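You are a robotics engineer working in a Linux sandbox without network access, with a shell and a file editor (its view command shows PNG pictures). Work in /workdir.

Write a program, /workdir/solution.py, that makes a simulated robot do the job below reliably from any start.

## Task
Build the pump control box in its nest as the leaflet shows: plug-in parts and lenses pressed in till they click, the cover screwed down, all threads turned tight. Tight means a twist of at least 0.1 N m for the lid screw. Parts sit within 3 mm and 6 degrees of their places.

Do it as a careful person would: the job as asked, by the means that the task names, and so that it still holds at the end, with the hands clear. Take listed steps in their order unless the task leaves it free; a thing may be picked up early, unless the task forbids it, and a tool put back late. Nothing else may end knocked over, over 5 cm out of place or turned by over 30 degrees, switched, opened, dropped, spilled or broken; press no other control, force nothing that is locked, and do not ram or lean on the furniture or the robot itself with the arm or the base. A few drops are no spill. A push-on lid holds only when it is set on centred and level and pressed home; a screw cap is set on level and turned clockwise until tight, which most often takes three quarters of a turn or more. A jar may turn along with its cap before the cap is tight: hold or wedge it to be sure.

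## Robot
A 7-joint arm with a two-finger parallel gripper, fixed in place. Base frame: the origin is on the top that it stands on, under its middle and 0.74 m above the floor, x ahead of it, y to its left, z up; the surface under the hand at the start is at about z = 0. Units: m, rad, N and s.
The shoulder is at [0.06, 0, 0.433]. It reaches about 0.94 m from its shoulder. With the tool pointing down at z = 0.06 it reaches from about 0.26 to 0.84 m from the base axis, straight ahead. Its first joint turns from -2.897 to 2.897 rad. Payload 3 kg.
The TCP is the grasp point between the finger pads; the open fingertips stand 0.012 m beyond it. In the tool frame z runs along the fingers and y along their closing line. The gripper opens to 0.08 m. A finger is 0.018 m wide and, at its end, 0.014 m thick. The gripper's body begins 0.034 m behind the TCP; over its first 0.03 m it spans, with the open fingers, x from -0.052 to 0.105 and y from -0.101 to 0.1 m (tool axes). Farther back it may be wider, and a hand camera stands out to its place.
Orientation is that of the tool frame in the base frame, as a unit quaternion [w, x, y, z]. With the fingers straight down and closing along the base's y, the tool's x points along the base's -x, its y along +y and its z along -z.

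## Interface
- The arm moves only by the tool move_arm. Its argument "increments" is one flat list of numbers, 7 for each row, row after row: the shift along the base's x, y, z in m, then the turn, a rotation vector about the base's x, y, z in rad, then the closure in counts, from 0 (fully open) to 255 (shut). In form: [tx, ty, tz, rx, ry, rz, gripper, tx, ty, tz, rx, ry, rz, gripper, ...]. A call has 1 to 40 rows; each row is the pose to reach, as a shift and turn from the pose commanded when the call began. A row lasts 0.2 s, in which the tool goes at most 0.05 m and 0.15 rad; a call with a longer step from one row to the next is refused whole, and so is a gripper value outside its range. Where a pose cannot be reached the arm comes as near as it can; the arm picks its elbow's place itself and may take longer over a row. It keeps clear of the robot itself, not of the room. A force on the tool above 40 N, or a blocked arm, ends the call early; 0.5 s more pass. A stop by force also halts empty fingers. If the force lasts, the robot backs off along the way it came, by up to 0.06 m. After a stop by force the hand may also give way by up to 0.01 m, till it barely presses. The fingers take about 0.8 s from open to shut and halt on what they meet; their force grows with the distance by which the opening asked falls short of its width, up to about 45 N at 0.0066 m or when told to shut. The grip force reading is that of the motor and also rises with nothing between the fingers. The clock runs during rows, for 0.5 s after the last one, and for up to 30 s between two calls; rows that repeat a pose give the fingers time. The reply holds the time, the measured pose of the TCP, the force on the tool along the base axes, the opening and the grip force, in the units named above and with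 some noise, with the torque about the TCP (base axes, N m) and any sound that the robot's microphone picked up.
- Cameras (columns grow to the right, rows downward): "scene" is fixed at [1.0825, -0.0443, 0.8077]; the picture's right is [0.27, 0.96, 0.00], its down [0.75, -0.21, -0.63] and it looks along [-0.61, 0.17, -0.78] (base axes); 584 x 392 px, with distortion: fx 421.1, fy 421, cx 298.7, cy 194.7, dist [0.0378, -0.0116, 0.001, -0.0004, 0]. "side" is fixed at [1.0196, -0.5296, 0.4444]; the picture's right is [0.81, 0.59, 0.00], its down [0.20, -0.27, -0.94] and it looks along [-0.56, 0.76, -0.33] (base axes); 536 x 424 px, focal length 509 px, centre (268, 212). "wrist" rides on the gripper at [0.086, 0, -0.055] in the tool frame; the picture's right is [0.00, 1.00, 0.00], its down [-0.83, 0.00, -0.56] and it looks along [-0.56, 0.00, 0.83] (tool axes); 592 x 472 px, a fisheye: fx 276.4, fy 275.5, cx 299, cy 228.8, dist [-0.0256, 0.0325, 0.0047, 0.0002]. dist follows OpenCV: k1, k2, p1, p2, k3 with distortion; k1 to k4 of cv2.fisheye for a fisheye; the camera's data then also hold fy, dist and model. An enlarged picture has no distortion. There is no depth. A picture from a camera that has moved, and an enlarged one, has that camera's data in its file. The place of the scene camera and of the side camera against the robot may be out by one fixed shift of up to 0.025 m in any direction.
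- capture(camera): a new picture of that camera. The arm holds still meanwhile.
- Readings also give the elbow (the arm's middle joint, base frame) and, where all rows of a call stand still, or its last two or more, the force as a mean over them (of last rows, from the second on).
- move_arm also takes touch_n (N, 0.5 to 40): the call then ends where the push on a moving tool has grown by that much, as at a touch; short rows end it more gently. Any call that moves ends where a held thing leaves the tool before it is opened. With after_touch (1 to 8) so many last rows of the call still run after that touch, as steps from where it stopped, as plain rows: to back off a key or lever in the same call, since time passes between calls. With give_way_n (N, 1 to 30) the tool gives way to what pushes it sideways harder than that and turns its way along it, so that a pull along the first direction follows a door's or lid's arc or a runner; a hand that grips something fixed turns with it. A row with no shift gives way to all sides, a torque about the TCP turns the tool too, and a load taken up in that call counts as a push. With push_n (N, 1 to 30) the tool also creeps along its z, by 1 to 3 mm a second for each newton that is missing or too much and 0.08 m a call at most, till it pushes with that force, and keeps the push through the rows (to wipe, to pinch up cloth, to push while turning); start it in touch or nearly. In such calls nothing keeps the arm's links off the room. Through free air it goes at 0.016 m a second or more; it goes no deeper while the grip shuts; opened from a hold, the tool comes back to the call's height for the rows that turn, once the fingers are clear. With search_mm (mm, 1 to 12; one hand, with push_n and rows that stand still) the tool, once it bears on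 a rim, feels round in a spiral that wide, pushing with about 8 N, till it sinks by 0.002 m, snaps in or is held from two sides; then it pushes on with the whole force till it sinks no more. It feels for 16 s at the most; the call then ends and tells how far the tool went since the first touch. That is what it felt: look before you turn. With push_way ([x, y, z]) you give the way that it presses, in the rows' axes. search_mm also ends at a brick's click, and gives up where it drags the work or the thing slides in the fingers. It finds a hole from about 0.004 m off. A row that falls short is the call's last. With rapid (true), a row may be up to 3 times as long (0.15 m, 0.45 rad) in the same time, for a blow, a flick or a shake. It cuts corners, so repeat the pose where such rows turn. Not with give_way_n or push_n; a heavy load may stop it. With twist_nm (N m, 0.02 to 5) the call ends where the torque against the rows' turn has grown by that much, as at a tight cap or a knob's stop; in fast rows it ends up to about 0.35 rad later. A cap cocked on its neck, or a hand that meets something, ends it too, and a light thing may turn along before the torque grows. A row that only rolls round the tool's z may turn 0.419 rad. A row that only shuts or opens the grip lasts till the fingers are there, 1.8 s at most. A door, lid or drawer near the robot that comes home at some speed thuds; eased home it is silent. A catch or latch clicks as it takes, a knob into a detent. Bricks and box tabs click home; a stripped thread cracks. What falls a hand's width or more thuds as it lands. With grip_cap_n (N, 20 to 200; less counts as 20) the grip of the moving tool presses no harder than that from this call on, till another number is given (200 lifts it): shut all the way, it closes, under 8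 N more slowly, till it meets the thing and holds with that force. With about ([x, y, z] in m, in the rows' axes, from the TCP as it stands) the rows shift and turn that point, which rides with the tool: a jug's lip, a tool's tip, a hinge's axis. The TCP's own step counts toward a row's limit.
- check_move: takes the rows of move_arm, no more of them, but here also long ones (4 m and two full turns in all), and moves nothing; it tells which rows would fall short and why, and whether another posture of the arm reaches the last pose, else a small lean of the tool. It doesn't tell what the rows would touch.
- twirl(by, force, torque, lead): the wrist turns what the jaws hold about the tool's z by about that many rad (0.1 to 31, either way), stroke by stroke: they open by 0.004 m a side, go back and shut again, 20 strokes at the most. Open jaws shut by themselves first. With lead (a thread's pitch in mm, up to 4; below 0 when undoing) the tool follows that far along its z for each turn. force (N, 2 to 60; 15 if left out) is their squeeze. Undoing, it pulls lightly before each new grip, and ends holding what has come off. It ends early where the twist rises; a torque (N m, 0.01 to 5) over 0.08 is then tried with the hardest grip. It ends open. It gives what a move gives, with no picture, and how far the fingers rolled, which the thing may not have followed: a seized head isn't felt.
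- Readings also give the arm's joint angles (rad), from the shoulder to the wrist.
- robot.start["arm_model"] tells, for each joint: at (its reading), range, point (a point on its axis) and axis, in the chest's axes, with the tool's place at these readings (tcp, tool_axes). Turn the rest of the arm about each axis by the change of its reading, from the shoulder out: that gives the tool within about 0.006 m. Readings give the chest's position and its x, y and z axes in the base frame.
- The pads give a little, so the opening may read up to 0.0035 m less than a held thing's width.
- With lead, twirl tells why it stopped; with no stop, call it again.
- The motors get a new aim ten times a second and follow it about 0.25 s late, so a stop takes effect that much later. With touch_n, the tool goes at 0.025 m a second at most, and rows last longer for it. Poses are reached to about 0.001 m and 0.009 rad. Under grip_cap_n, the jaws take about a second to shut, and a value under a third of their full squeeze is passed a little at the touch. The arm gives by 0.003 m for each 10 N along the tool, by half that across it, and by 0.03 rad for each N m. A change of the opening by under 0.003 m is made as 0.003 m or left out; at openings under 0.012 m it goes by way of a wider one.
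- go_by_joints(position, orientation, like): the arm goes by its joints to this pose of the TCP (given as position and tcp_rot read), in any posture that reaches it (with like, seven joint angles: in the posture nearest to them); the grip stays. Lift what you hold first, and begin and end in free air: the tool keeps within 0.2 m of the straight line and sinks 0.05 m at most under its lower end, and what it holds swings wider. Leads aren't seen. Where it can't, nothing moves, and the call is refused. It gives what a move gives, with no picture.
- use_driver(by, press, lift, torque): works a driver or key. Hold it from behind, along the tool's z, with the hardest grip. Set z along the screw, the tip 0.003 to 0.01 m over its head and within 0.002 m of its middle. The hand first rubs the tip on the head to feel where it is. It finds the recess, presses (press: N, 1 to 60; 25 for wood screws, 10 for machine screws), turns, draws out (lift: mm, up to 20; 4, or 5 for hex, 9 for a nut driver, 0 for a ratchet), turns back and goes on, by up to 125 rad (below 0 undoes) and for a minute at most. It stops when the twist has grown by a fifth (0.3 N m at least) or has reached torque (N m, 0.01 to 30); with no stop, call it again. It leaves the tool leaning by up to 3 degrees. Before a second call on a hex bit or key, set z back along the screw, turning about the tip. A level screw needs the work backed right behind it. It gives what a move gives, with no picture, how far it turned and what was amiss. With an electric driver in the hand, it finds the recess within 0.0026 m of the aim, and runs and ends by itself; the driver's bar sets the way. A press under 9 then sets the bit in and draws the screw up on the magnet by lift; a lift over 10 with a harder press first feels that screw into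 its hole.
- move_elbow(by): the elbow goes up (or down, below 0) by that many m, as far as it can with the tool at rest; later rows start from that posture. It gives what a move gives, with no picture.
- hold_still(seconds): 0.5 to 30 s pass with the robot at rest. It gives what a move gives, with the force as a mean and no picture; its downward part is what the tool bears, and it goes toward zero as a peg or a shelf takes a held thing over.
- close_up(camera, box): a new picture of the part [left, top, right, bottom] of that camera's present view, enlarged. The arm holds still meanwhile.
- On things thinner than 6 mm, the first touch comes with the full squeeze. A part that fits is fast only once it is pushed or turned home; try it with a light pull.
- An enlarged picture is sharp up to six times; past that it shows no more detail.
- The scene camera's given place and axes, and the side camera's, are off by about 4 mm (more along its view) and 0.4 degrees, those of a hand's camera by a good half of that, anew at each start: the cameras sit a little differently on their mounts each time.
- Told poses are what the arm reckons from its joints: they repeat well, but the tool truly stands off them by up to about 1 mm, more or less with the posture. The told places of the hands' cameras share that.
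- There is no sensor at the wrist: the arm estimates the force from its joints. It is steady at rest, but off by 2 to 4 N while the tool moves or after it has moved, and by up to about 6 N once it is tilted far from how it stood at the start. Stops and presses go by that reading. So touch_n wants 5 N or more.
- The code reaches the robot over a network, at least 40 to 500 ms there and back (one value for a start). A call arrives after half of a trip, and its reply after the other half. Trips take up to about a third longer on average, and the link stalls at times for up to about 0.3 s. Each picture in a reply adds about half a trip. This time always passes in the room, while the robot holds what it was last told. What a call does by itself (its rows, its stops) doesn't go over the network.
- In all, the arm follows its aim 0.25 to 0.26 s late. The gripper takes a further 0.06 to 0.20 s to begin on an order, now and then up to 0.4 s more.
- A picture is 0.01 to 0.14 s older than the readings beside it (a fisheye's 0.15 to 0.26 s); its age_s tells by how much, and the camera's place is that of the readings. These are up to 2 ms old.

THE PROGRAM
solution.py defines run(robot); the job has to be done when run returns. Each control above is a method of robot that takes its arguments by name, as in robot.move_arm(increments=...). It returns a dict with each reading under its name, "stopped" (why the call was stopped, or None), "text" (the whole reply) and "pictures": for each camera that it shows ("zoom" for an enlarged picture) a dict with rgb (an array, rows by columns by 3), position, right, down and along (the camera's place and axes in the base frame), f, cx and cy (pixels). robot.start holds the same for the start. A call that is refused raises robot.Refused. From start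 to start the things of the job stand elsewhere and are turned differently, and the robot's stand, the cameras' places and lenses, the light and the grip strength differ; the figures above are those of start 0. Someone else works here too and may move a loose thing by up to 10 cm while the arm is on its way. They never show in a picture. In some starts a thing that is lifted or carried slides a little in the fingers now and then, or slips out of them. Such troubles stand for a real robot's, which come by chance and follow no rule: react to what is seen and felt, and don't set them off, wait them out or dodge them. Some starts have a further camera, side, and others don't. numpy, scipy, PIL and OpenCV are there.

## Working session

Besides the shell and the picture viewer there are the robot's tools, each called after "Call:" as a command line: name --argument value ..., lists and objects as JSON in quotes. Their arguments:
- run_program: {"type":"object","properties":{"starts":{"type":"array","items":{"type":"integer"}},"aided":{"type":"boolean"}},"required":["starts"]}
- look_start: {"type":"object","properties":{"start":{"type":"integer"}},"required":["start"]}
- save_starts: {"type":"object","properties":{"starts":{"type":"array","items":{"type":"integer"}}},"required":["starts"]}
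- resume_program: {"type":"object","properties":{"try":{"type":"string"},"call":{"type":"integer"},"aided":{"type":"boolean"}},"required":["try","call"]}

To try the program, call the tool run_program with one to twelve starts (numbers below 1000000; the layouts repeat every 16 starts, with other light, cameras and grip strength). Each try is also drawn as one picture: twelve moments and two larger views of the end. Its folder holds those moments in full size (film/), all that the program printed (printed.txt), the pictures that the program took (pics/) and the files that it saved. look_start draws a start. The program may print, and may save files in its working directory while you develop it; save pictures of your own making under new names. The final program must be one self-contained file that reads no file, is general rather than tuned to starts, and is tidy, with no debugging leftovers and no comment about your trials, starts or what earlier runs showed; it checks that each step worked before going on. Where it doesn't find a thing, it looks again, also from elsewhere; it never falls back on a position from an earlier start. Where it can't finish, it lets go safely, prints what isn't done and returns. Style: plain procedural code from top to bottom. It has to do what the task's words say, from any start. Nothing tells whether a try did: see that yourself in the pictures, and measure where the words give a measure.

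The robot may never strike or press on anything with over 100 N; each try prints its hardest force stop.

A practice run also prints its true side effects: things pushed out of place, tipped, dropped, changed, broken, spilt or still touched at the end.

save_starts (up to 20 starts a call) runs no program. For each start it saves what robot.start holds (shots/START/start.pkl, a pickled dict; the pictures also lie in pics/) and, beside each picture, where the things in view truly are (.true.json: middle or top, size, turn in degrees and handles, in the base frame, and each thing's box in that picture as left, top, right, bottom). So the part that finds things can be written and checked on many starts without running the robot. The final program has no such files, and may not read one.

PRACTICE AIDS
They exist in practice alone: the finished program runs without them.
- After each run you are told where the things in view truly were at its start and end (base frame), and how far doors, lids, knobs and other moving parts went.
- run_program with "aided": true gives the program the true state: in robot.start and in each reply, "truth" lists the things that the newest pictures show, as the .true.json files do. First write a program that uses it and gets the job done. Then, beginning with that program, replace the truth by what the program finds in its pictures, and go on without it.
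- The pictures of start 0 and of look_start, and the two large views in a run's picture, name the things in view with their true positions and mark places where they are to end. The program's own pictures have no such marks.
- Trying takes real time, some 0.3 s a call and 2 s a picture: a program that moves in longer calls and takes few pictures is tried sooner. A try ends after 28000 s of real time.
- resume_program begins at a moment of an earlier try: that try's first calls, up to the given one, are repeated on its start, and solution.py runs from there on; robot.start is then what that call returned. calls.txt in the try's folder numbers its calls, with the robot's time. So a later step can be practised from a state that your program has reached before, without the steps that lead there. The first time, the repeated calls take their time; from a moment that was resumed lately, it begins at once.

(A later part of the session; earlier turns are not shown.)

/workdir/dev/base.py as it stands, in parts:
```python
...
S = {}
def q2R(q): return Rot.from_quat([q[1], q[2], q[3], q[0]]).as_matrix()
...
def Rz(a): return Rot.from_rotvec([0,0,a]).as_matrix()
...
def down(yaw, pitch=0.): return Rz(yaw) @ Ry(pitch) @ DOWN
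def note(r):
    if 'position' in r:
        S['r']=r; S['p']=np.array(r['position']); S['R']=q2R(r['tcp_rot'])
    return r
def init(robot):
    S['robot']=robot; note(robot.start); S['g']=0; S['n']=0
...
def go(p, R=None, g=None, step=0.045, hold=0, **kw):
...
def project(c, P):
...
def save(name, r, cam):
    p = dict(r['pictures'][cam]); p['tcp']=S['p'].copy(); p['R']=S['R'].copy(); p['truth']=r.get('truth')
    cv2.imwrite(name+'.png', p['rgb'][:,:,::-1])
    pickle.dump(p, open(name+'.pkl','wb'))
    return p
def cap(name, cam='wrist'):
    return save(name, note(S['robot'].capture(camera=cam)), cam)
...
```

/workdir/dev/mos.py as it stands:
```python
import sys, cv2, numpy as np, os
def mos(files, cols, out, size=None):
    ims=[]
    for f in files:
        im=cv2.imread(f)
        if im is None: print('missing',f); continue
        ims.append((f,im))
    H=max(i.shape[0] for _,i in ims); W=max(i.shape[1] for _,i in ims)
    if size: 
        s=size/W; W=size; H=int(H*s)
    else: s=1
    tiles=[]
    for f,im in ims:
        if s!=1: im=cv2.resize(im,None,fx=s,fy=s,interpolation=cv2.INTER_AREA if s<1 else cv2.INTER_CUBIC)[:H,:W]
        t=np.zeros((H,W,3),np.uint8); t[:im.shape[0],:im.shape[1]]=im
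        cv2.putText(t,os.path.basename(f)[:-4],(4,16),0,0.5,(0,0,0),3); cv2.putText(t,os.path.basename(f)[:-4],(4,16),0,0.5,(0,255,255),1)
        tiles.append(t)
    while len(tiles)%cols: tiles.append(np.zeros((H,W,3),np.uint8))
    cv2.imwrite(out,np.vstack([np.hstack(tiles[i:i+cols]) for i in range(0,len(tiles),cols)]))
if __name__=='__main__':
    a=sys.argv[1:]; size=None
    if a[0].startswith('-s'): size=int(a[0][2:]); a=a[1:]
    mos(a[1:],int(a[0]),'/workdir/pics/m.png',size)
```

View /workdir/pics/leaflet.png

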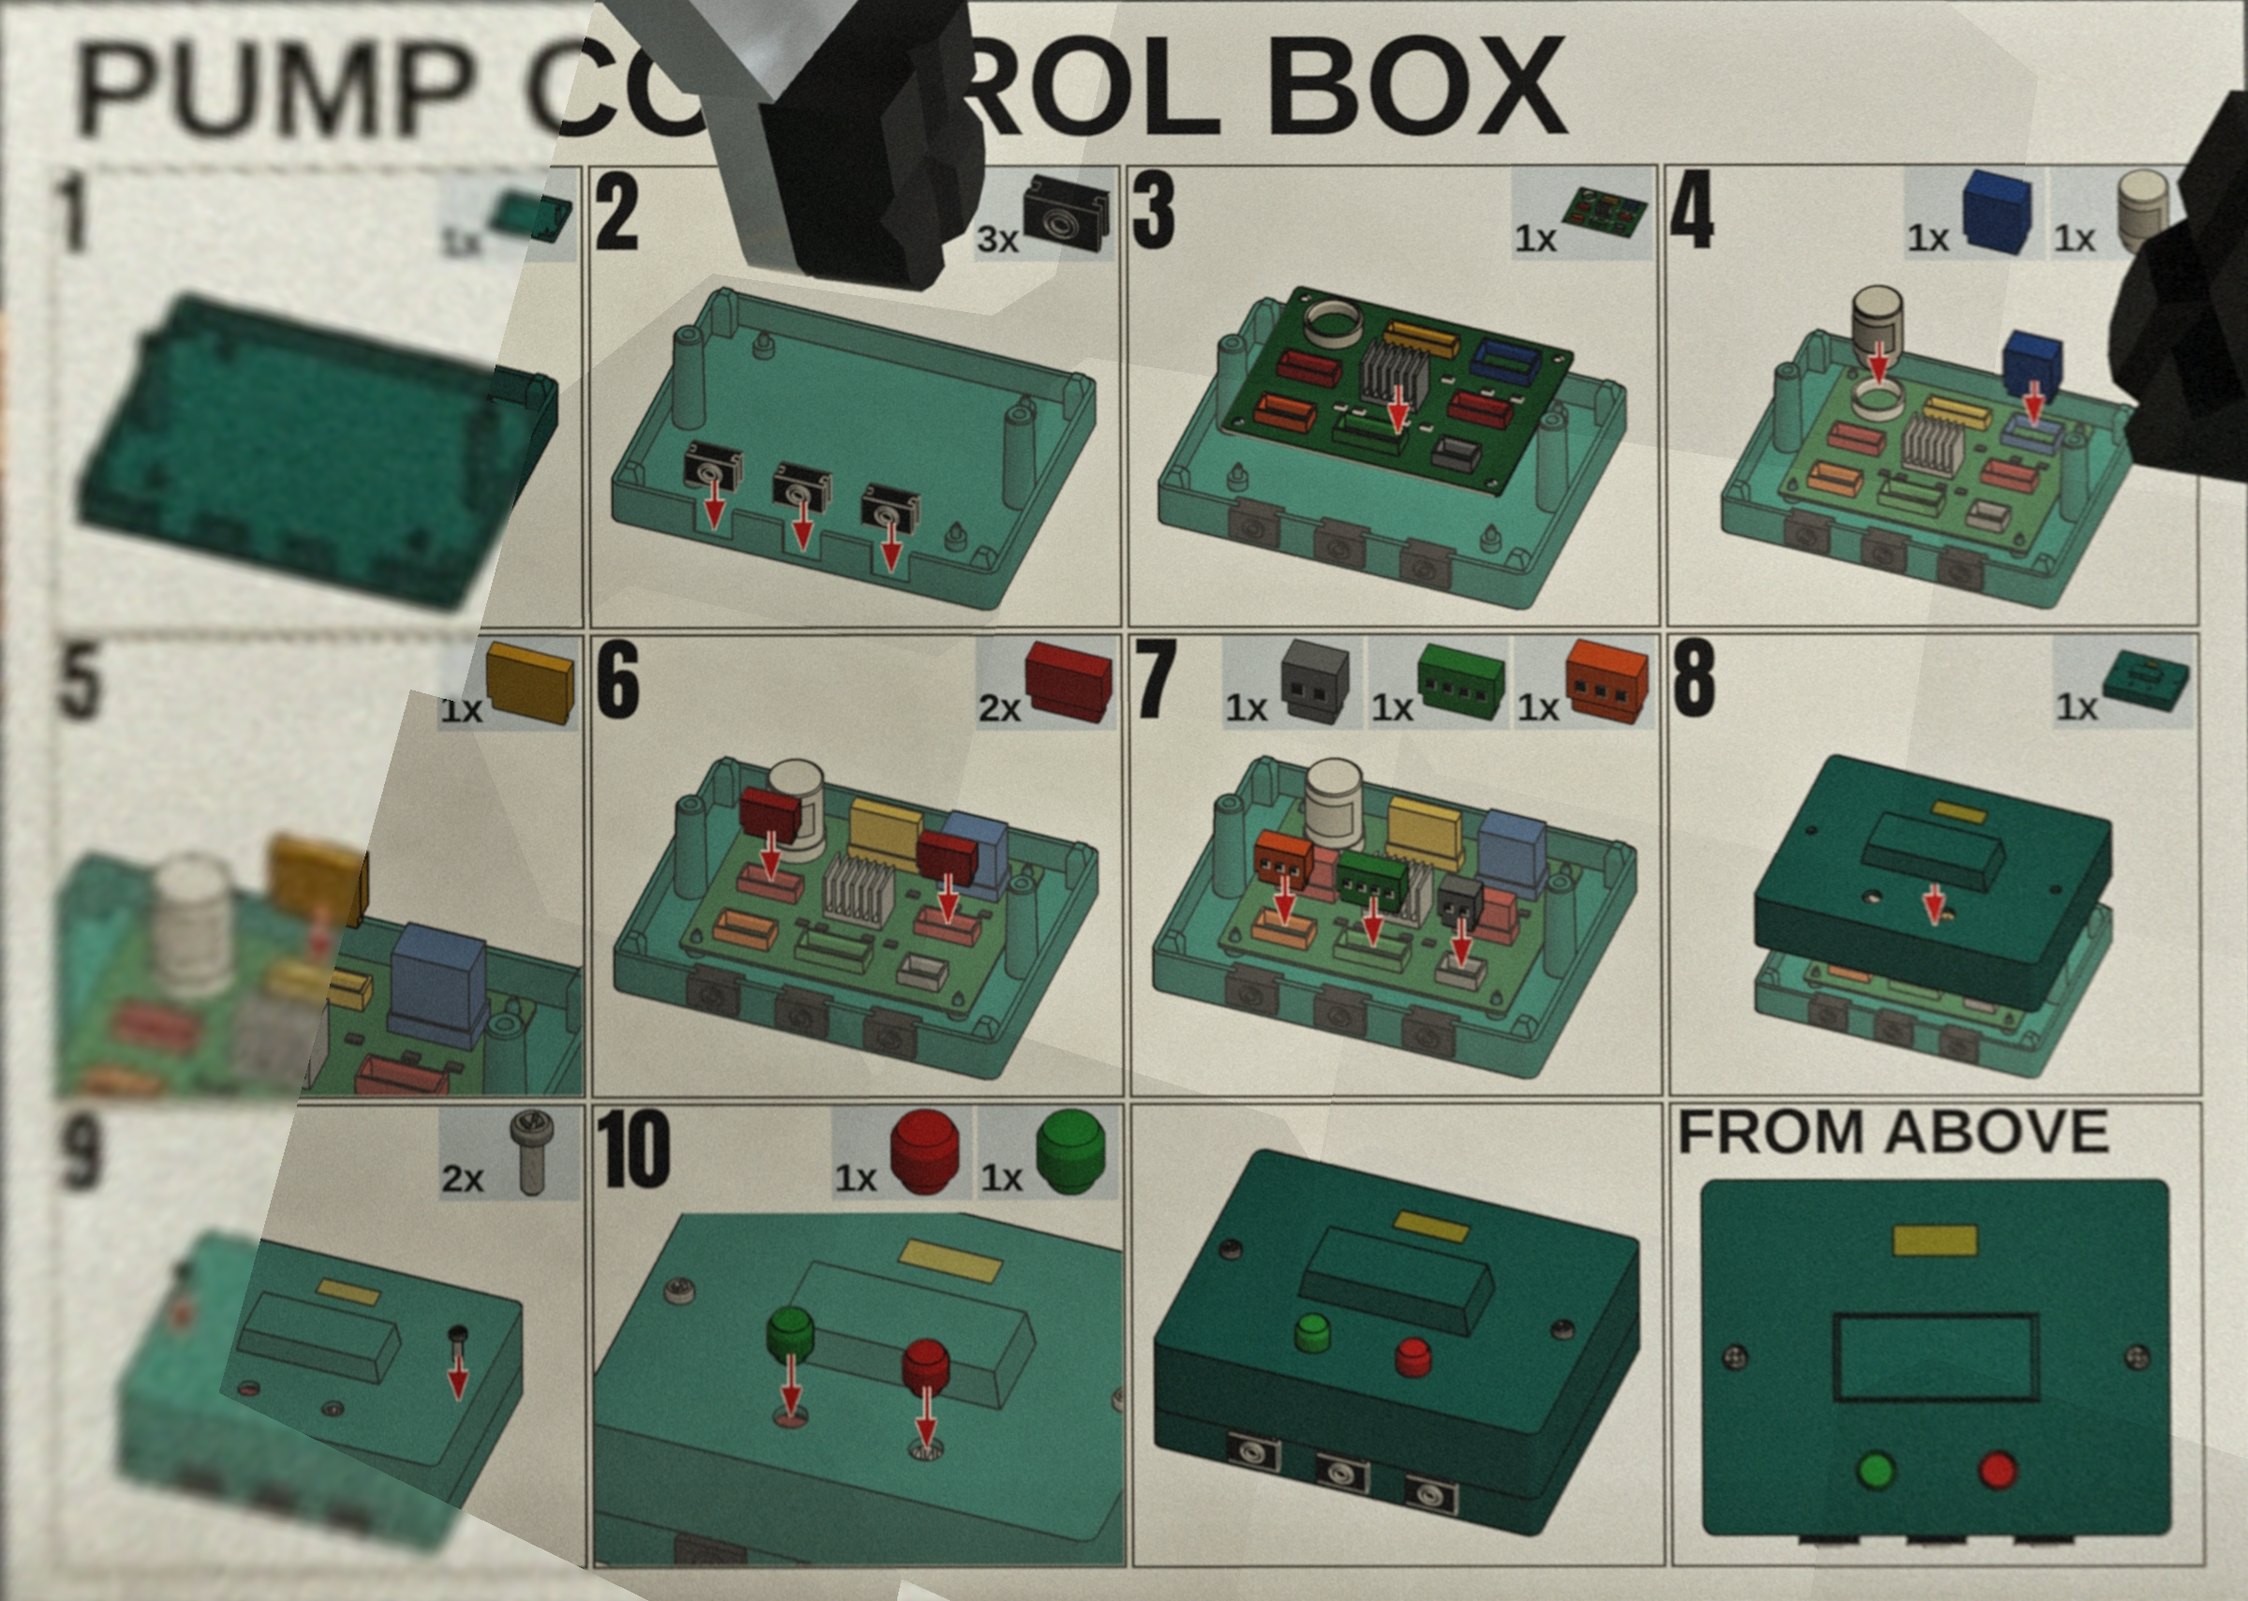

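```bash
cd /workdir; cat > dev/tr.py <<'EOF'
import json, numpy as np
def truth(s):
    d={}
    for cam in ['scene','wrist','side']:
        try: L=json.load(open(f'/workdir/shots/{s}/pics/000_{cam}.true.json'))['things']
        except FileNotFoundError: continue
        for t in L: d[(t['name'],tuple(t['centre']))]=t
    return list(d.values())
EOF
python3 - <<'EOF'
import sys; sys.path.insert(0,'dev')
from tr import *
from base import *
for s in range(16):
    T=truth(s)
    g=[t for t in T if t['name'].startswith('green')][0]; sc=[t for t in T if t['name'].startswith('red')][0]
    yaw=np.radians(round(sc['yaw']/45)*45)
    print(s, 'far:',[(t['name'][:6],round(np.hypot(t['centre'][0]-0.06,t['centre'][1]),3), round(t['yaw']-np.degrees(np.arctan2(t['centre'][1],t['centre'][0]-0.06)))) for t in T if np.hypot(t['centre'][0]-0.06,t['centre'][1])>0.72], 'near:',[(t['name'][:6],round(np.hypot(t['centre'][0]-0.06,t['centre'][1]),3)) for t in T if np.hypot(t['centre'][0]-0.06,t['centre'][1])<0.22], 'maxyaw',max(abs(t['yaw']-np.degrees(yaw)) for t in T), len(T))
# driver top
import cv2
from scipy.optimize import least_squares
for s in [0,1,2,14]:
    d=pickle.load(open(f'shots/{s}/start.pkl','rb')); obs=[]
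    for cam in ['scene','side']:
        c=d['pictures'][cam]; h=cv2.cvtColor(c['rgb'],cv2.COLOR_RGB2HSV)
        m=((h[...,0]>4)&(h[...,0]<16)&(h[...,1]>170)&(h[...,2]>90)).astype(np.uint8)
        m=cv2.morphologyEx(m,cv2.MORPH_CLOSE,np.ones((9,9)))
        n,l,st,ce=cv2.connectedComponentsWithStats(m); k=1+np.argmax(st[1:,4]); x,y,w,hh=st[k,:4]; obs.append((c,np.array([x+w/2,y+hh/2]))); print(st[k])
    r=least_squares(lambda P:np.concatenate([project(c,P)[0]-u for c,u in obs]),[0.7,0.,0.1]); print(s,r.x,r.fun,np.hypot(r.x[0]-.06,r.x[1]))
EOF
```

```text
0 far: [('sensor', np.float64(0.735), 6), ('fuse c', np.float64(0.745), -8), ('fuse c', np.float64(0.822), -37), ('lid sc', np.float64(0.72), -25)] near: [('cable ', np.float64(0.131))] maxyaw 36.0 16
1 far: [('fuse c', np.float64(0.791), -24), ('lid sc', np.float64(0.72), -21)] near: [] maxyaw 44.0 16
2 far: [('fuse c', np.float64(0.79), 11), ('plug-i', np.float64(0.737), -34), ('lid sc', np.float64(0.72), -25)] near: [('cable ', np.float64(0.182))] maxyaw 35.0 16
3 far: [('sensor', np.float64(0.723), -11), ('fuse c', np.float64(0.796), 32), ('plug-i', np.float64(0.733), -35), ('lid sc', np.float64(0.72), -25)] near: [('cable ', np.float64(0.22)), ('cable ', np.float64(0.213))] maxyaw 39.0 16
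4 far: [('fuse c', np.float64(0.775), -13), ('progra', np.float64(0.743), -32), ('lid sc', np.float64(0.72), -25)] near: [('cable ', np.float64(0.186))] maxyaw 44.0 16
5 far: [('fuse c', np.float64(0.757), -49), ('fuse c', np.float64(0.826), 14), ('lid sc', np.float64(0.72), -25)] near: [] maxyaw 41.0 16
6 far: [('fuse c', np.float64(0.779), -43), ('fuse c', np.float64(0.781), -26), ('progra', np.float64(0.733), 5), ('lid sc', np.float64(0.72), -25)] near: [('cable ', np.float64(0.212))] maxyaw 38.0 16
7 far: [('fuse c', np.float64(0.78), -33), ('plug-i', np.float64(0.762), -51), ('lid sc', np.float64(0.72), -25)] near: [('cable ', np.float64(0.189))] maxyaw 32.0 16
8 far: [('sensor', np.float64(0.766), 5), ('fuse c', np.float64(0.731), -49), ('fuse c', np.float64(0.778), 23), ('lid sc', np.float64(0.72), -21)] near: [('cable ', np.float64(0.2)), ('cable ', np.float64(0.2))] maxyaw 43.0 16
9 far: [('sensor', np.float64(0.729), -24), ('fuse c', np.float64(0.807), 5), ('progra', np.float64(0.72), -18), ('plug-i', np.float64(0.812), -20), ('lid sc', np.float64(0.72), -25)] near: [('cable ', np.float64(0.184))] maxyaw 31.0 16
10 far: [('fuse c', np.float64(0.831), -37), ('plug-i', np.float64(0.813), -34), ('lid sc', np.float64(0.72), -25)] near: [('cable ', np.float64(0.206)), ('cable ', np.float64(0.161))] maxyaw 38.0 16
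11 far: [('fuse c', np.float64(0.769), -38), ('plug-i', np.float64(0.753), 8), ('lid sc', np.float64(0.72), -25)] near: [('cable ', np.float64(0.188)), ('cable ', np.float64(0.152))] maxyaw 35.0 16
12 far: [('fuse c', np.float64(0.823), -19), ('lid sc', np.float64(0.72), -25)] near: [] maxyaw 31.0 16
13 far: [('fuse c', np.float64(0.839), -5), ('progra', np.float64(0.757), -11), ('plug-i', np.float64(0.731), -12), ('lid sc', np.float64(0.72), -25)] near: [('cable ', np.float64(0.175))] maxyaw 41.0 16
14 far: [('fuse c', np.float64(0.774), -2)] near: [('cable ', np.float64(0.164))] maxyaw 32.0 16
15 far: [('fuse c', np.float64(0.789), -32), ('progra', np.float64(0.748), 10), ('plug-i', np.float64(0.75), -12), ('lid sc', np.float64(0.72), -21)] near: [('cable ', np.float64(0.179)), ('cable ', np.float64(0.168))] maxyaw 36.0 16
[ 434  266   50   55 1590]
[ 463  181   39   72 1460]
0 [0.8459 0.2945 0.1629] [-0.8768 -2.25    2.0656  1.1038] 0.839227948550371
[454 208  38  52 981]
[ 137   13  104   33 1849]
1 [ 0.5528 -0.6804  0.4617] [-120.957    10.7025  105.2774  -11.9818] 0.8400834799717553
[ 494  221   55   66 1564]
[441 180  28  57 926]
2 [0.8781 0.2712 0.1764] [-2.0483 -1.3141  3.1615  0.4061] 0.8619047890468555
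[459 172  38  57 971]
[ 470  168   55   90 3141]
14 [ 0.7423 -0.3087  0.1634] [ 0.7931 -0.9983 -0.6464  0.5635] 0.7488741715646565
```

```bash
cd /workdir; cat > dev/e2.py <<'EOF'
def wristcam():
    R=S['R']; c=dict(S['robot'].start['pictures']['wrist'])
    p0=np.array(S['robot'].start['position']); R0=q2R(S['robot'].start['tcp_rot'])
    c['position']=S['p']+R@R0.T@(c['position']-p0)
    for k in ('right','down','along'): c[k]=R@R0.T@c[k]
    return c
def zoom(name,P,rad):
    c=wristcam(); d=np.linalg.norm(np.array(P)-c['position'])
    half=max(20,276*rad/d)
    u,v=project(c,P)[0]
    box=[int(max(0,u-half)),int(max(0,v-half)),int(min(592,u+half)),int(min(472,v+half))]
    r=note(S['robot'].close_up(camera='wrist', box=box))
    p=save(name,r,'zoom'); print(name,box,p['f'],p['cx'],p['cy'],p['rgb'].shape)
    return p
def run(robot):
    init(robot)
    go([0.35,0.2,0.3], down(0))
    B=np.array([0.203,0.305,0.005]); k=0
    for yaw in (-0.9,0.1,1.1,2.1,3.1,4.1):
        go([0.203,0.305,0.2],down(yaw),hold=2); zoom(f'bd{k:02d}',B,0.09); k+=1
    for yaw in (4.1,3.1,2.1,1.1,0.1,-0.9):
        go([0.203,0.305,0.1],down(yaw),hold=2); zoom(f'bd{k:02d}',B,0.085); k+=1
    go([0.289,0.305,0.12],down(0),hold=2); zoom(f'bd{k:02d}',B,0.085); k+=1
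    for i,(dx,dy) in enumerate([(-.04,-.028),(.04,-.028),(.04,.028),(-.04,.028),(0,0)]):
        go([0.289+dx,0.305+dy,0.1],down(0),hold=2); zoom(f'bq{i:02d}',B+[dx,dy,0],0.04)
    go([0.43,0.27,0.2],down(0))
    B=np.array([0.43,0.27,0.02]); k=0
    for yaw in (-1.2,0,1.2,2.4,3.6):
        go([0.43,0.27,0.2],down(yaw),hold=2); zoom(f'bx{k:02d}',B,0.125); k+=1
    go([0.43,0.27,0.2],down(1.57))
    go([0.43,0.2,0.1],down(1.57),hold=2); zoom('bxw0',[0.43,0.2,0.02],0.07); zoom('bxw1',[0.43,0.2,0.02],0.025)
    go([0.516,0.2,0.1],down(0),hold=2); zoom('bxw2',[0.43,0.2,0.02],0.07); zoom('bxw3',[0.43,0.2,0.02],0.025)
    zoom('bxw4',[0.38,0.24,0.02],0.05);zoom('bxw5',[0.35,0.33,0.02],0.05)
    go([0.516,0.2,0.1],down(0),hold=2); cap('fing'); 
    go([0.5,0.1,0.25],down(0))
    cap('sc','scene')
EOF
cat dev/base.py dev/e2.py > solution.py
```

```text
(no output)
```

Call:
run_program --starts '[13]'

```text
start 13: the program ran to its end; ended at 106 s after 61 calls; force stops 0; side effects: none; picture: runs/004_start13/film.png
truly, at the start (base frame, m): cable grommet middle [0.291, 0.109, 0.009], turned 29.0 degrees; cable grommet middle [0.336, 0.127, 0.009], turned -12.0 degrees; cable grommet middle [0.204, 0.1, 0.009], turned 41.0 degrees; control board middle [0.203, 0.305, 0.014], turned -2.0 degrees; control box cover middle [-0.039, 0.303, 0.029], turned 26.0 degrees; mains plug middle [0.537, 0.075, 0.013], turned -1.0 degrees; motor plug middle [0.596, 0.091, 0.013], turned -14.0 degrees; sensor plug middle [0.671, 0.263, 0.013], turned 32.0 degrees; fuse carrier middle [0.701, 0.052, 0.012], turned 26.0 degrees; fuse carrier middle [0.878, 0.187, 0.012], turned 8.0 degrees; motor relay middle [0.606, 0.355, 0.018], turned 13.0 degrees;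 program module middle [0.73, 0.352, 0.016], turned 17.0 degrees; plug-in capacitor middle [0.776, 0.148, 0.022], turned 0.0 degrees; green lamp lens middle [0.625, 0.3, 0.014], turned 0.0 degrees; red lamp lens middle [0.67, 0.3, 0.014], turned 0.0 degrees; lid screw middle [0.715, 0.3, 0.016], turned 0.0 degrees
truly, at the end (base frame, m): cable grommet middle [0.291, 0.109, 0.009], turned 29.0 degrees; cable grommet middle [0.336, 0.127, 0.009], turned -12.0 degrees; cable grommet middle [0.204, 0.1, 0.009], turned 41.0 degrees; control board middle [0.203, 0.305, 0.014], turned -2.0 degrees; control box cover middle [-0.039, 0.303, 0.029], turned 26.0 degrees; mains plug middle [0.537, 0.075, 0.013], turned -1.0 degrees; motor plug middle [0.596, 0.091, 0.013], turned -14.0 degrees; sensor plug middle [0.671, 0.263, 0.013], turned 32.0 degrees; fuse carrier middle [0.701, 0.052, 0.012], turned 26.0 degrees; fuse carrier middle [0.878, 0.187, 0.012], turned 8.0 degrees; motor relay middle [0.606, 0.355, 0.018], turned 13.0 degrees; program module middle [0.73, 0.352, 0.016], turned 17.0 degrees; plug-in capacitor middle [0.776, 0.148, 0.022], turned 0.0 degrees; green lamp lens middle [0.625, 0.3, 0.014], turned 0.0 degrees; red lamp lens middle [0.67, 0.3, 0.014], turned 0.0 degrees; lid screw middle [0.715, 0.3, 0.016], turned 0.0 degrees
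[0.43 0.27 0.2 ] -> [0.4292 0.2706 0.1991] rerr [-0.002  0.002 -0.002] stop None F [-0.1, 0.4, 1.5] gap 0.08 j [1.508, 0.302, -0.801, 2.519, 0.503, 0.459, 0.271] None
go [0.43 0.27 0.2 ] -> [0.4313 0.2692 0.2005] rerr [0.0006 0.0044 0.0038] stop None F [-1.0, 0.9, 0.2] gap 0.08 j [1.726, 0.403, -1.002, 2.496, 0.71, 0.529, 1.33] None
bx00 [160, 21, 435, 297] 425.9 299.8 461.4 (592, 592, 3)
go [0.43 0.27 0.2 ] -> [0.4298 0.2708 0.2005] rerr [0.008 0.002 0.   ] stop None F [2.2, 2.3, 2.4] gap 0.08 j [1.518, 0.302, -0.813, 2.515, 0.487, 0.468, 0.288] None
bx01 [162, 23, 437, 298] 428.1 294.4 457.7 (592, 592, 3)
go [0.43 0.27 0.2 ] -> [0.4297 0.2697 0.1999] rerr [ 0.0023 -0.0033  0.0018] stop None F [0.9, 0.8, 1.1] gap 0.08 j [1.283, 0.244, -0.602, 2.525, 0.333, 0.438, -0.808] None
bx02 [161, 24, 436, 299] 429.1 297.1 455.6 (592, 592, 3)
go [0.43 0.27 0.2 ] -> [0.4301 0.2695 0.1997] rerr [ 0.      0.     -0.0006] stop None F [2.1, 0.6, 1.2] gap 0.08 j [1.023, 0.213, -0.363, 2.536, 0.187, 0.414, -1.906] None
bx03 [161, 24, 436, 299] 429.1 297.1 455.6 (592, 592, 3)
go [0.43 0.27 0.2 ] -> [0.43   0.2701 0.2001] rerr [ 0.0015  0.0024 -0.0015] stop None F [1.6, 0.7, 1.1] gap 0.08 j [0.84, 0.199, -0.194, 2.539, 0.093, 0.407, -3.035] None
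bx04 [161, 24, 436, 298] 429.1 297.1 456.4 (592, 592, 3)
go [0.43 0.27 0.2 ] -> [0.4301 0.2704 0.2002] rerr [-0.0042 -0.0014  0.0049] stop None F [2.5, 0.3, 1.0] gap 0.08 j [1.197, 0.23, -0.522, 2.531, 0.286, 0.426, -1.141] None
go [0.43 0.2  0.1 ] -> [0.4296 0.1997 0.1002] rerr [ 0.0028  0.0057 -0.0008] stop None F [0.8, 0.8, 1.3] gap 0.08 j [0.846, 0.48, -0.213, 2.552, 0.667, 0.15, -1.574] None
bxw0 [179, 101, 419, 341] 583.8 295.8 317.8 (592, 592, 3)
bxw1 [257, 178, 342, 264] 1859.1 292.4 350.4 (592, 592, 3)
go [0.516 0.2   0.1  ] -> [0.5164 0.2005 0.0997] rerr [-0.008 -0.002 -0.006] stop None F [-0.7, 0.0, 2.3] gap 0.08 j [1.089, 0.679, -0.557, 2.267, 0.934, 0.435, -0.251] None
bxw2 [155, 0, 441, 208] 383.6 298.4 548.4 (592, 592, 3)
bxw3 [247, 14, 349, 116] 1034.7 300.9 1042.8 (592, 592, 3)
bxw4 [294, 0, 479, 64] 552.3 13.1 854.1 (592, 592, 3)
bxw5 [473, 0, 592, 33] 481.4 -440.5 1032.1 (592, 592, 3)
go [0.516 0.2   0.1  ] -> [0.5158 0.1999 0.0993] rerr [0.006 0.    0.004] stop None F [1.4, 1.8, 2.6] gap 0.08 j [1.103, 0.684, -0.567, 2.269, 0.923, 0.435, -0.229] None
go [0.5  0.1  0.25] -> [0.5002 0.0996 0.2507] rerr [0.002 0.004 0.002] stop None F [1.9, 0.8, 2.4] gap 0.08 j [1.538, 0.159, -1.278, 2.557, 0.288, 0.553, 0.019] None
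```

```bash
cd /workdir/runs/004_start13; head -34 printed.txt | cut -c1-200; python3 ../../dev/mos.py 3 bd12.png bq00.png bq01.png bq02.png bq03.png bq04.png bd06.png bd08.png bd10.png
```

```text
go [0.35 0.2  0.3 ] -> [0.3495 0.1996 0.3   ] rerr [0.002 0.    0.   ] stop None F [0.5, 1.3, 1.8] gap 0.08 j [0.393, -0.384, 0.237, 2.847, 0.138, 0.675, 0.506] None
go [0.203 0.305 0.2  ] -> [0.2033 0.3051 0.2001] rerr [ 0.0009  0.0018 -0.0022] stop None F [2.2, -1.2, 2.0] gap 0.08 j [0.384, -0.082, 0.806, 2.918, 0.202, 0.284, 1.894] None
bd00 [205, 61, 392, 249] 724.1 297.7 534.6 (592, 592, 3)
go [0.203 0.305 0.2  ] -> [0.2035 0.3055 0.2003] rerr [-0.0039 -0.0022 -0.002 ] stop None F [-0.9, 0.1, 1.7] gap 0.08 j [0.496, -0.073, 0.682, 2.918, 0.178, 0.283, 0.906] None
bd01 [204, 61, 391, 249] 724.1 301.0 534.9 (592, 592, 3)
go [0.203 0.305 0.2  ] -> [0.2026 0.3045 0.1995] rerr [0.     0.     0.0044] stop None F [0.2, 1.4, 2.8] gap 0.08 j [0.59, -0.068, 0.579, 2.922, 0.133, 0.279, -0.054] None
bd02 [205, 62, 393, 250] 721.2 295.8 530.3 (592, 592, 3)
go [0.203 0.305 0.2  ] -> [0.2033 0.3054 0.1997] rerr [-0.0045  0.0003  0.0029] stop None F [1.4, -0.2, 0.6] gap 0.08 j [0.681, -0.065, 0.482, 2.922, 0.112, 0.272, -1.044] None
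bd03 [206, 61, 394, 249] 720.0 292.3 533.6 (592, 592, 3)
go [0.203 0.305 0.2  ] -> [0.2028 0.305  0.2002] rerr [-0.0059  0.0041 -0.0036] stop None F [0.7, -0.5, 2.2] gap 0.08 j [0.77, -0.065, 0.387, 2.925, 0.089, 0.271, -2.032] None
bd04 [207, 62, 394, 250] 725.7 290.7 531.9 (592, 592, 3)
go [0.203 0.305 0.2  ] -> [0.2025 0.3046 0.2002] rerr [-0.0001  0.0045 -0.002 ] stop None F [0.6, -0.1, 2.9] gap 0.08 j [0.846, -0.065, 0.305, 2.925, 0.058, 0.276, -3.004] None
bd05 [205, 62, 392, 249] 725.3 297.5 533.0 (592, 592, 3)
go [0.203 0.305 0.1  ] -> [0.2035 0.3049 0.1   ] rerr [-0.0018 -0.0009  0.0025] stop None F [-0.2, 0.2, 0.7] gap 0.08 j [1.086, 0.387, -0.075, 2.808, -0.499, -0.061, -2.583] None
bd06 [164, 73, 434, 343] 486.3 295.8 349.2 (592, 592, 3)
go [0.203 0.305 0.1  ] -> [0.2031 0.3048 0.0997] rerr [ 0.0059 -0.0061  0.0024] stop None F [-1.1, 0.7, 3.0] gap 0.08 j [1.117, 0.38, -0.005, 2.827, -0.072, -0.059, -1.915] None
bd07 [162, 71, 434, 343] 480.3 298.4 351.4 (592, 592, 3)
go [0.203 0.305 0.1  ] -> [0.203  0.3051 0.1003] rerr [-0.0017  0.001  -0.006 ] stop None F [0.9, 0.4, 1.6] gap 0.08 j [1.171, 0.386, 0.08, 2.81, 0.499, -0.063, -1.356] None
bd08 [164, 72, 435, 342] 483.4 294.5 351.4 (592, 592, 3)
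go [0.203 0.305 0.1  ] -> [0.2031 0.3054 0.1002] rerr [ 0.0038 -0.0024  0.0017] stop None F [1.1, -1.2, 1.3] gap 0.08 j [1.316, 0.398, 0.023, 2.754, 0.906, -0.01, -0.668] None
bd09 [164, 72, 434, 342] 485.5 295.8 351.6 (592, 592, 3)
go [0.203 0.305 0.1  ] -> [0.2027 0.3051 0.1004] rerr [0.002  0.0001 0.004 ] stop None F [0.3, 0.5, 2.2] gap 0.08 j [1.534, 0.417, -0.145, 2.707, 1.197, 0.061, 0.11] None
bd10 [164, 73, 434, 342] 486.3 295.8 350.3 (592, 592, 3)
go [0.203 0.305 0.1  ] -> [0.2032 0.3048 0.0993] rerr [ 0.0036 -0.0017 -0.0022] stop None F [0.7, 0.1, 0.5] gap 0.08 j [1.696, 0.442, -0.288, 2.688, 1.309, 0.127, 1.025] None
bd11 [164, 72, 436, 343] 481.2 293.1 350.1 (592, 592, 3)
go [0.289 0.305 0.12 ] -> [0.2888 0.3054 0.1199] rerr [-0.006  0.    -0.004] stop None F [0.1, 0.5, 1.9] gap 0.08 j [1.491, 0.394, -0.368, 2.656, 0.918, 0.178, 0.237] None
bd12 [160, 0, 436, 203] 400.9 298.5 561.1 (592, 592, 3)
go [0.249 0.277 0.1  ] -> [0.2487 0.2765 0.1007] rerr [0.006 0.002 0.006] stop None F [1.3, 2.6, 0.8] gap 0.08 j [1.358, 0.412, -0.129, 2.716, 1.178, 0.052, 0.066] None
bq00 [227, 0, 374, 139] 746.0 290.0 844.6 (592, 592, 3)
go [0.329 0.277 0.1  ] -> [0.3296 0.2769 0.0999] rerr [-0.004  0.002 -0.006] stop None F [1.3, 1.5, 1.7] gap 0.08 j [1.314, 0.473, -0.305, 2.601, 1.03, 0.161, 0.01] None
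bq01 [226, 0, 373, 137] 754.8 293.9 853.8 (592, 592, 3)
go [0.329 0.333 0.1  ] -> [0.3286 0.3336 0.0993] rerr [ 0.002 -0.004  0.004] stop None F [-0.7, -1.5, 0.2] gap 0.08 j [1.443, 0.529, -0.382, 2.492, 0.895, 0.248, 0.232] None
bq02 [224, 0, 372, 140] 742.6 299.8 840.6 (592, 592, 3)
go [0.249 0.333 0.1  ] -> [0.249  0.333  0.1009] rerr [-0.004  0.002 -0.002] stop None F [0.9, -0.5, 1.1] gap 0.08 j [1.55, 0.463, -0.286, 2.613, 1.012, 0.148, 0.284] None
```

View /workdir/pics/m.png

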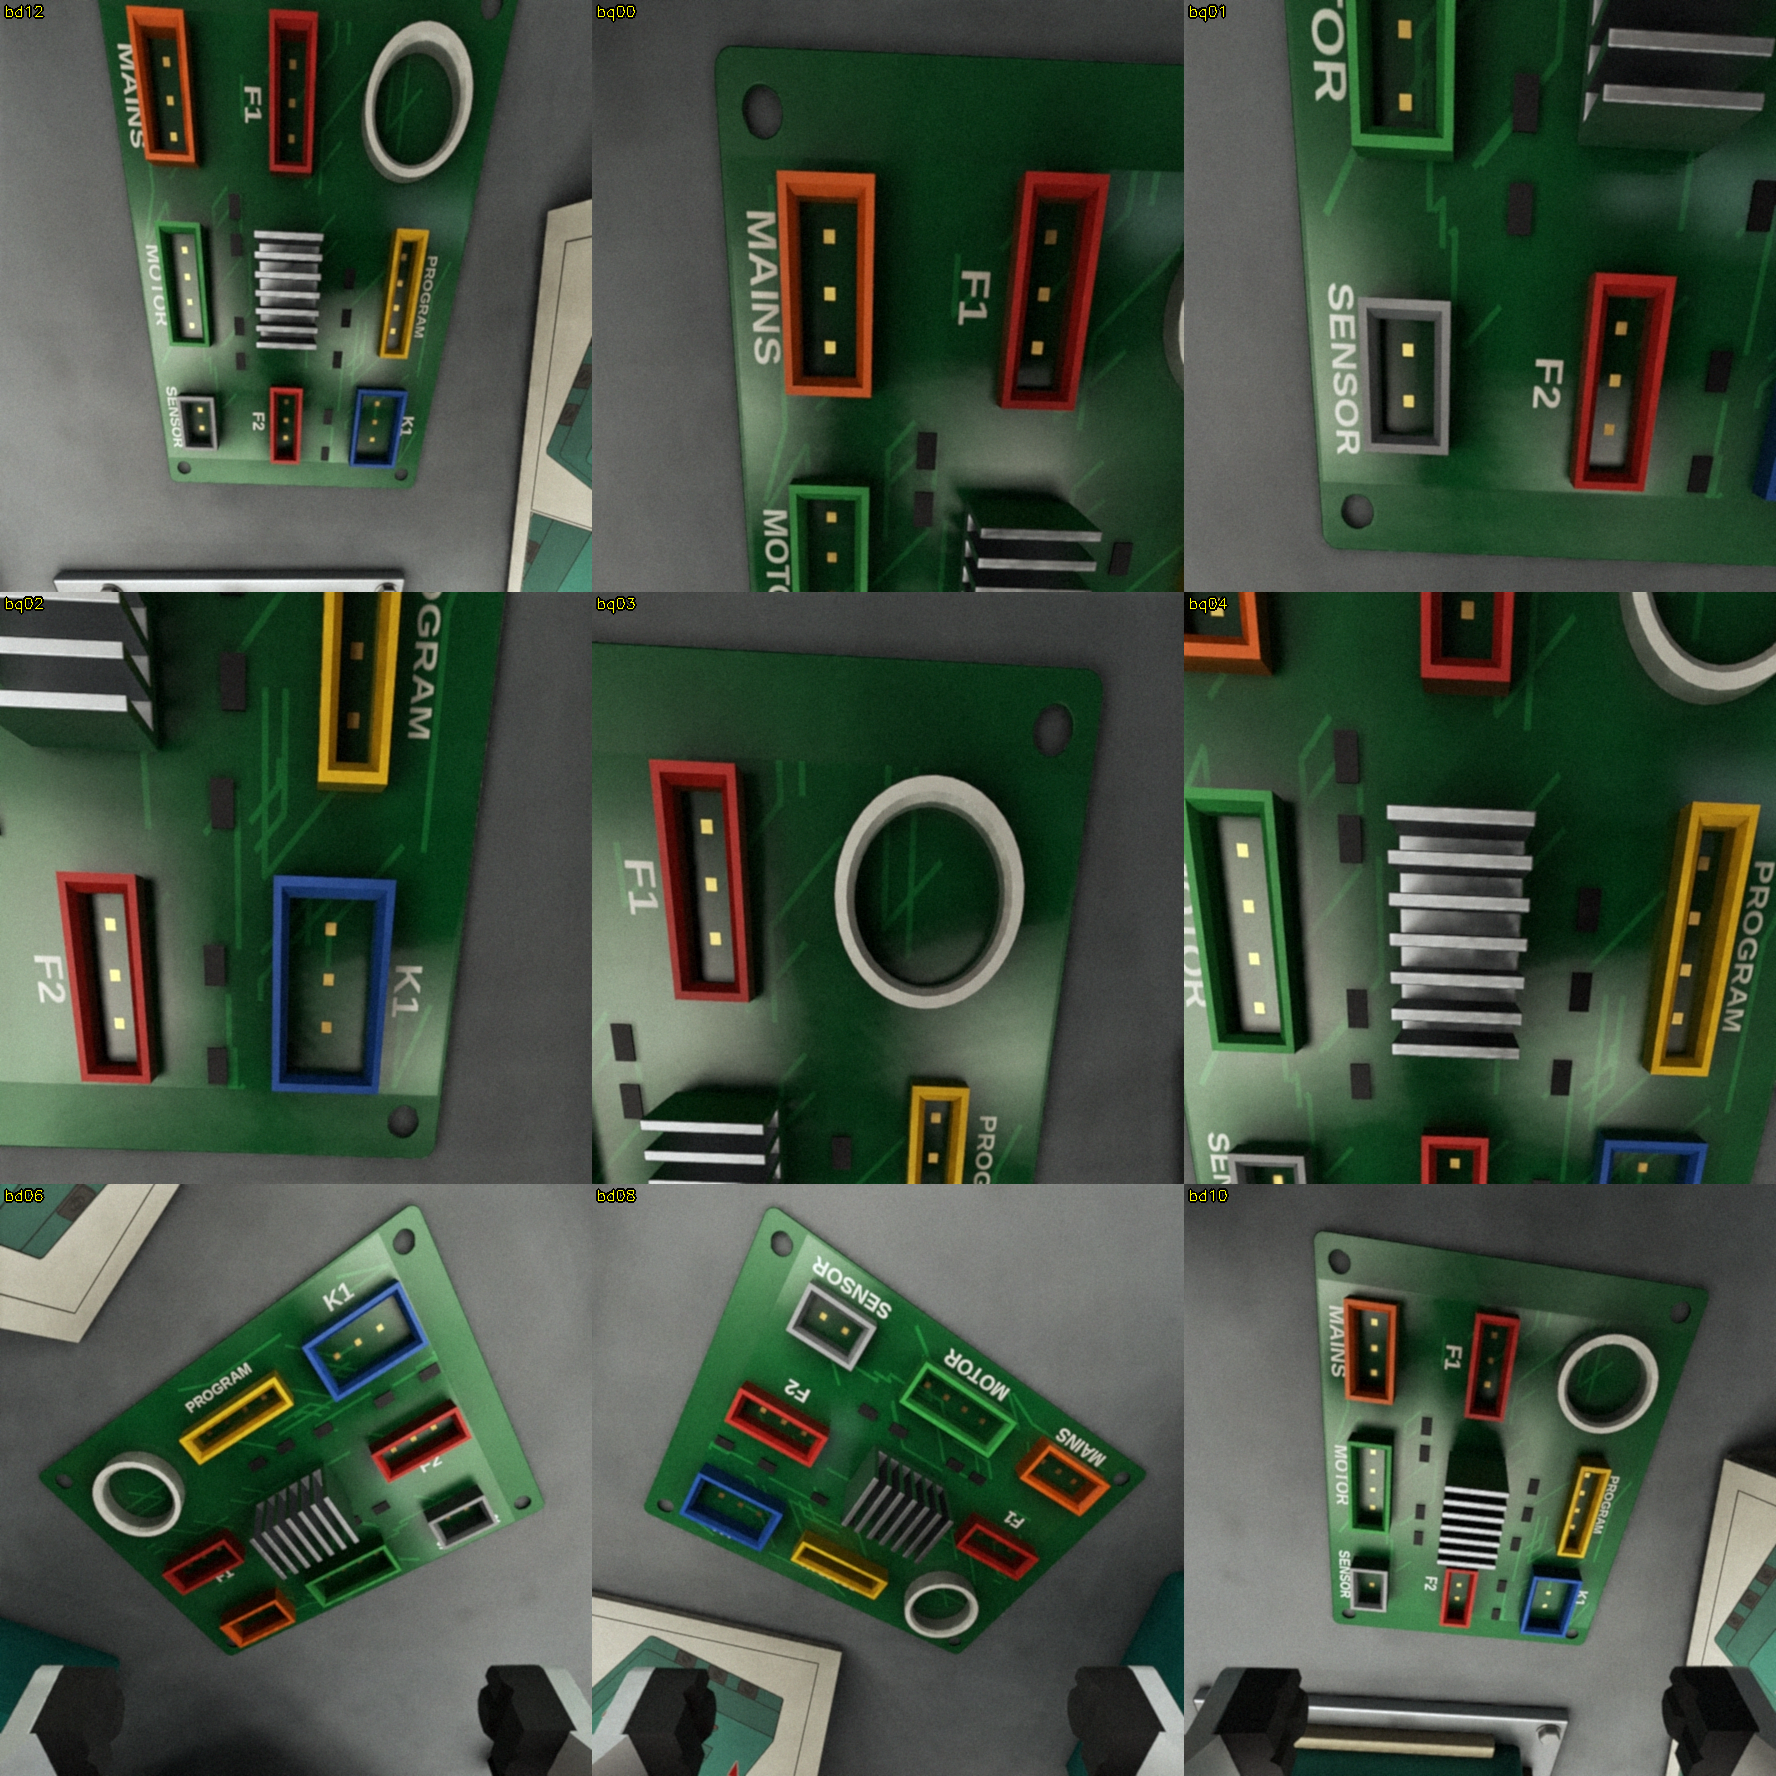

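```bash
cd /workdir; cat > dev/ba.py <<'EOF'
import sys; sys.path.insert(0,'/workdir/dev')
from base import *
import glob
from scipy.optimize import least_squares
from scipy.sparse import lil_matrix
def load(pat): return [dict(pickle.load(open(f,'rb')),name=f) for f in sorted(glob.glob(pat))]
def camR(c):
    M=np.stack([c['right'],c['down'],c['along']],1); u,s,vt=np.linalg.svd(M); return u@vt
def corrected(c,x):
    R=camR(c); d=dict(c); d['position']=c['position']+R@x[:3]; R=R@Rot.from_rotvec(x[3:6]).as_matrix()
    d['right'],d['down'],d['along']=R.T; return d
def ortho(c,ctr,yaw,z,half,res):
    nx,ny=int(2*half[0]/res),int(2*half[1]/res)
    a,b=np.meshgrid((np.arange(nx)-nx/2+.5)*res,-(np.arange(ny)-ny/2+.5)*res)
    P=np.stack([a,b,0*a],-1).reshape(-1,3)@Rz(yaw).T+[ctr[0],ctr[1],z]
    uv=project(c,P).reshape(ny,nx,2).astype(np.float32)
    return cv2.remap(c['rgb'],uv[...,0],uv[...,1],cv2.INTER_CUBIC),uv,P.reshape(ny,nx,3)
def tracks(cs,ctr,z,half,res,tol=0.012):
    sift=cv2.SIFT_create(contrastThreshold=0.02); F=[]
    for c in cs:
        im,uv,P=ortho(c,ctr,0,z,half,res)
        g=cv2.cvtColor(im,cv2.COLOR_RGB2GRAY)
        m=((uv[...,0]>8)&(uv[...,0]<584)&(uv[...,1]>8)&(uv[...,1]<584)).astype(np.uint8)
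        k,d=sift.detectAndCompute(g,m); pts=np.array([q.pt for q in k],np.float32)-0.25
        U=cv2.remap(uv,pts[:,0:1],pts[:,1:2],cv2.INTER_LINEAR)[:,0]
        F.append((pts*res,d,U))
    M=[]
    for i in range(len(cs)):
        for j in range(i):
            for m,n in cv2.BFMatcher().knnMatch(F[i][1],F[j][1],k=2):
                if m.distance<0.7*n.distance and np.linalg.norm(F[i][0][m.queryIdx]-F[j][0][m.trainIdx])<tol:
                    M.append((i,j,*F[i][2][m.queryIdx],*F[j][2][m.trainIdx]))
    return np.array(M)
def rays(c,U):
    d=((U[:,0:1]-c['cx'])/c['f'])*c['right']+((U[:,1:2]-c['cy'])/c['f'])*c['down']+c['along']
    return d/np.linalg.norm(d,axis=1,keepdims=True)
def epi(cs,M):
    I=M[:,0].astype(int);J=M[:,1].astype(int)
    A=np.zeros((len(M),3));B=A.copy();PA=A.copy();PB=A.copy()
    for k,c in enumerate(cs):
        A[I==k]=rays(c,M[I==k,2:4]);PA[I==k]=c['position'];B[J==k]=rays(c,M[J==k,4:6]);PB[J==k]=c['position']
    n=np.cross(A,B); nn=np.linalg.norm(n,axis=1,keepdims=True); n/=nn
    t=np.einsum('ij,ij->i',np.cross(PB-PA,B),n)/nn[:,0]
    return np.einsum('ij,ij->i',PB-PA,n), PA+A*t[:,None]
EOF
python3 - <<'EOF'
import sys; sys.path.insert(0,'/workdir/dev')
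from ba import *
cs=load('runs/004_start13/bd*.pkl')+load('runs/004_start13/bq*.pkl')
M=tracks(cs,[0.203,0.305],0.003,[0.08,0.062],0.0002)
print(len(M)); np.save('dev/M_board.npy',M)
r=least_squares(lambda x:epi([corrected(c,x*1e-3) for c in cs],M)[0]*1e3,np.zeros(6),loss='cauchy',f_scale=0.15)
print(r.x, np.median(abs(r.fun)))
x0=r.x
def f(x):
    cc=[corrected(c,(x[:6]+x[6+6*k:12+6*k])*1e-3) for k,c in enumerate(cs)]
    return np.concatenate([epi(cc,M)[0]*1e3,x[6:]*0.1])
r=least_squares(f,np.r_[x0,np.zeros(6*len(cs))],loss='cauchy',f_scale=0.1)
print(r.x[:6], np.median(abs(r.fun[:len(M)])))
print(r.x[6:].reshape(-1,6).round(2))
cc=[corrected(c,(r.x[:6]+r.x[6+6*k:12+6*k])*1e-3) for k,c in enumerate(cs)]
e,P=epi(cc,M); ok=abs(e)<1e-4
print(np.histogram(P[ok,2]*1e3,np.arange(-3,12,0.5)))
pickle.dump(cc,open('dev/board_cams.pkl','wb'))
EOF
```

```text
6591
[ -2.088  -13.3407  16.1931  -1.3336   7.8491  -0.258 ] 0.17554356509013463
[   0.0472   11.2416   52.6067    1.5459 -605.5297  910.1497] 1.538911940917061e-05
[[ -0.21  -0.13  82.72  -0.    -0.    -0.  ]
 [ -0.44  -0.38  82.78   0.    -0.    -0.  ]
 [ -0.03   0.76  82.76  -0.     0.    -0.  ]
 [  0.5    0.3   82.26  -0.     0.     0.  ]
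 [  0.27  -0.02  82.9    0.     0.     0.  ]
 [  0.03  -0.39  82.82   0.    -0.    -0.  ]
 [ -0.03  56.74   0.05  -0.     0.    -0.  ]
 [  0.48  56.94  -0.12   0.     0.     0.  ]
 [ -0.49  56.12   0.05  -0.    -0.    -0.  ]
 [ -0.4   55.77  -0.1   -0.    -0.    -0.  ]
 [  0.02  56.65   0.74   0.     0.     0.  ]
 [ -0.18  56.87  -0.3   -0.    -0.     0.  ]
 [  0.08 -25.19 -31.73   0.     0.     0.  ]
 [ 28.17  18.44 -25.18   0.     0.     0.  ]
 [ 28.88 -47.65 -70.97   0.     0.    -0.  ]
 [-29.16 -47.15 -70.23  -0.    -0.    -0.  ]
 [-28.04  17.9  -25.23  -0.    -0.     0.  ]
 [  0.44 -14.57 -48.33   0.     0.     0.  ]]
(array([0, 0, 0, 0, 0, 0, 0, 0, 0, 0, 0, 0, 0, 0, 0, 0, 0, 0, 0, 0, 0, 0, 0, 0, 0, 0, 0, 0, 0]), array([-3. , -2.5, -2. , -1.5, -1. , -0.5,  0. ,  0.5,  1. ,  1.5,  2. ,  2.5,  3. ,  3.5,  4. ,  4.5,  5. ,  5.5,  6. ,  6.5,  7. ,  7.5,  8. ,  8.5,  9. ,
        9.5, 10. , 10.5, 11. , 11.5]))
```

```bash
cd /workdir; cat >> dev/ba.py <<'EOF'
def epia(cs,M):
    e,P=epi(cs,M)
    pos=np.array([c['position'] for c in cs])
    d=np.linalg.norm(P-pos[M[:,0].astype(int)],axis=1)+np.linalg.norm(P-pos[M[:,1].astype(int)],axis=1)
    return e/d*0.4,P
TC=np.array([[0,1,0],[-0.8269,0,-0.5624],[-0.5624,0,0.8269]]).T
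EOF
python3 - <<'EOF'
import sys; sys.path.insert(0,'/workdir/dev')
from ba import *
cs=load('runs/004_start13/bd*.pkl')+load('runs/004_start13/bq*.pkl')
M=np.load('dev/M_board.npy')
def cor(x): return np.r_[TC.T@x[:3],TC.T@x[3:6]]*1e-3
r=least_squares(lambda x:np.r_[epia([corrected(c,cor(x)) for c in cs],M)[0]*1e3,x*0.02],np.zeros(6),loss='cauchy',f_scale=0.3)
print(r.x, np.median(abs(r.fun)))
x0=r.x
W=np.tile([1,1,1,.3,.3,.3],len(cs))
def f(x):
    cc=[corrected(c,cor(x[:6]+x[6+6*k:12+6*k])) for k,c in enumerate(cs)]
    e=epia(cc,M)[0]*1e3
    return np.concatenate([np.sign(e)*np.sqrt(np.log1p((e/0.08)**2)),x[6:]*W*3,x[:6]*0.5])
r=least_squares(f,np.r_[x0,np.zeros(6*len(cs))])
print(r.x[:6])
print(r.x[6:].reshape(-1,6).round(2))
cc=[corrected(c,cor(r.x[:6]+r.x[6+6*k:12+6*k])) for k,c in enumerate(cs)]
e,P=epia(cc,M); ok=abs(e)<1e-4; print(np.median(abs(e)))
print(np.histogram(P[ok,2]*1e3,np.arange(-3,12,0.5))[0])
pickle.dump(cc,open('dev/board_cams.pkl','wb'))
EOF
```

```text
[ 2.0225 -2.0604 19.2638 -6.316  -1.7821 -4.3126] 0.1663110167312235
[ 2.1592 -1.8157 -0.0599 -5.8863 -2.249  -1.7386]
[[ 0.26  0.25  0.05  0.14 -0.55 -0.23]
 [ 0.16  0.25 -0.1  -0.19  0.14 -0.13]
 [ 0.11 -0.02  0.11 -0.77  0.   -0.63]
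 [-0.    0.02 -0.06  0.02 -1.02  0.17]
 [-0.1  -0.06 -0.06  0.19  0.12  0.15]
 [-0.11 -0.16  0.06 -0.19  0.4  -0.2 ]
 [-0.06  0.12 -0.19 -0.56  0.3   0.13]
 [-0.01  0.15 -0.07 -0.14 -0.52 -0.12]
 [ 0.04 -0.28 -0.16 -0.14 -0.19  0.24]
 [ 0.01 -0.06  0.01  0.04  0.44 -0.2 ]
 [-0.13  0.22  0.01 -0.21  0.4  -0.16]
 [-0.14 -0.05  0.06 -0.15 -0.23  0.  ]
 [ 0.13 -0.02 -0.11 -0.2  -1.02  0.11]
 [-0.05  0.12  0.12 -0.07  0.26 -0.45]
 [ 0.13 -0.21 -0.02  0.03  0.27  0.74]
 [-0.18 -0.12  0.1  -0.13 -0.27 -0.42]
 [ 0.06 -0.24  0.27  0.1   0.09  0.64]
 [-0.05  0.04 -0.01  0.4   0.68 -0.17]]
4.64560113990946e-05
[   3   11   10   30  256 3510  555   59   26   12    4    3    7   10    6    4    3    3   10    9   22   31   21    2    4    1    1    2    2]
```

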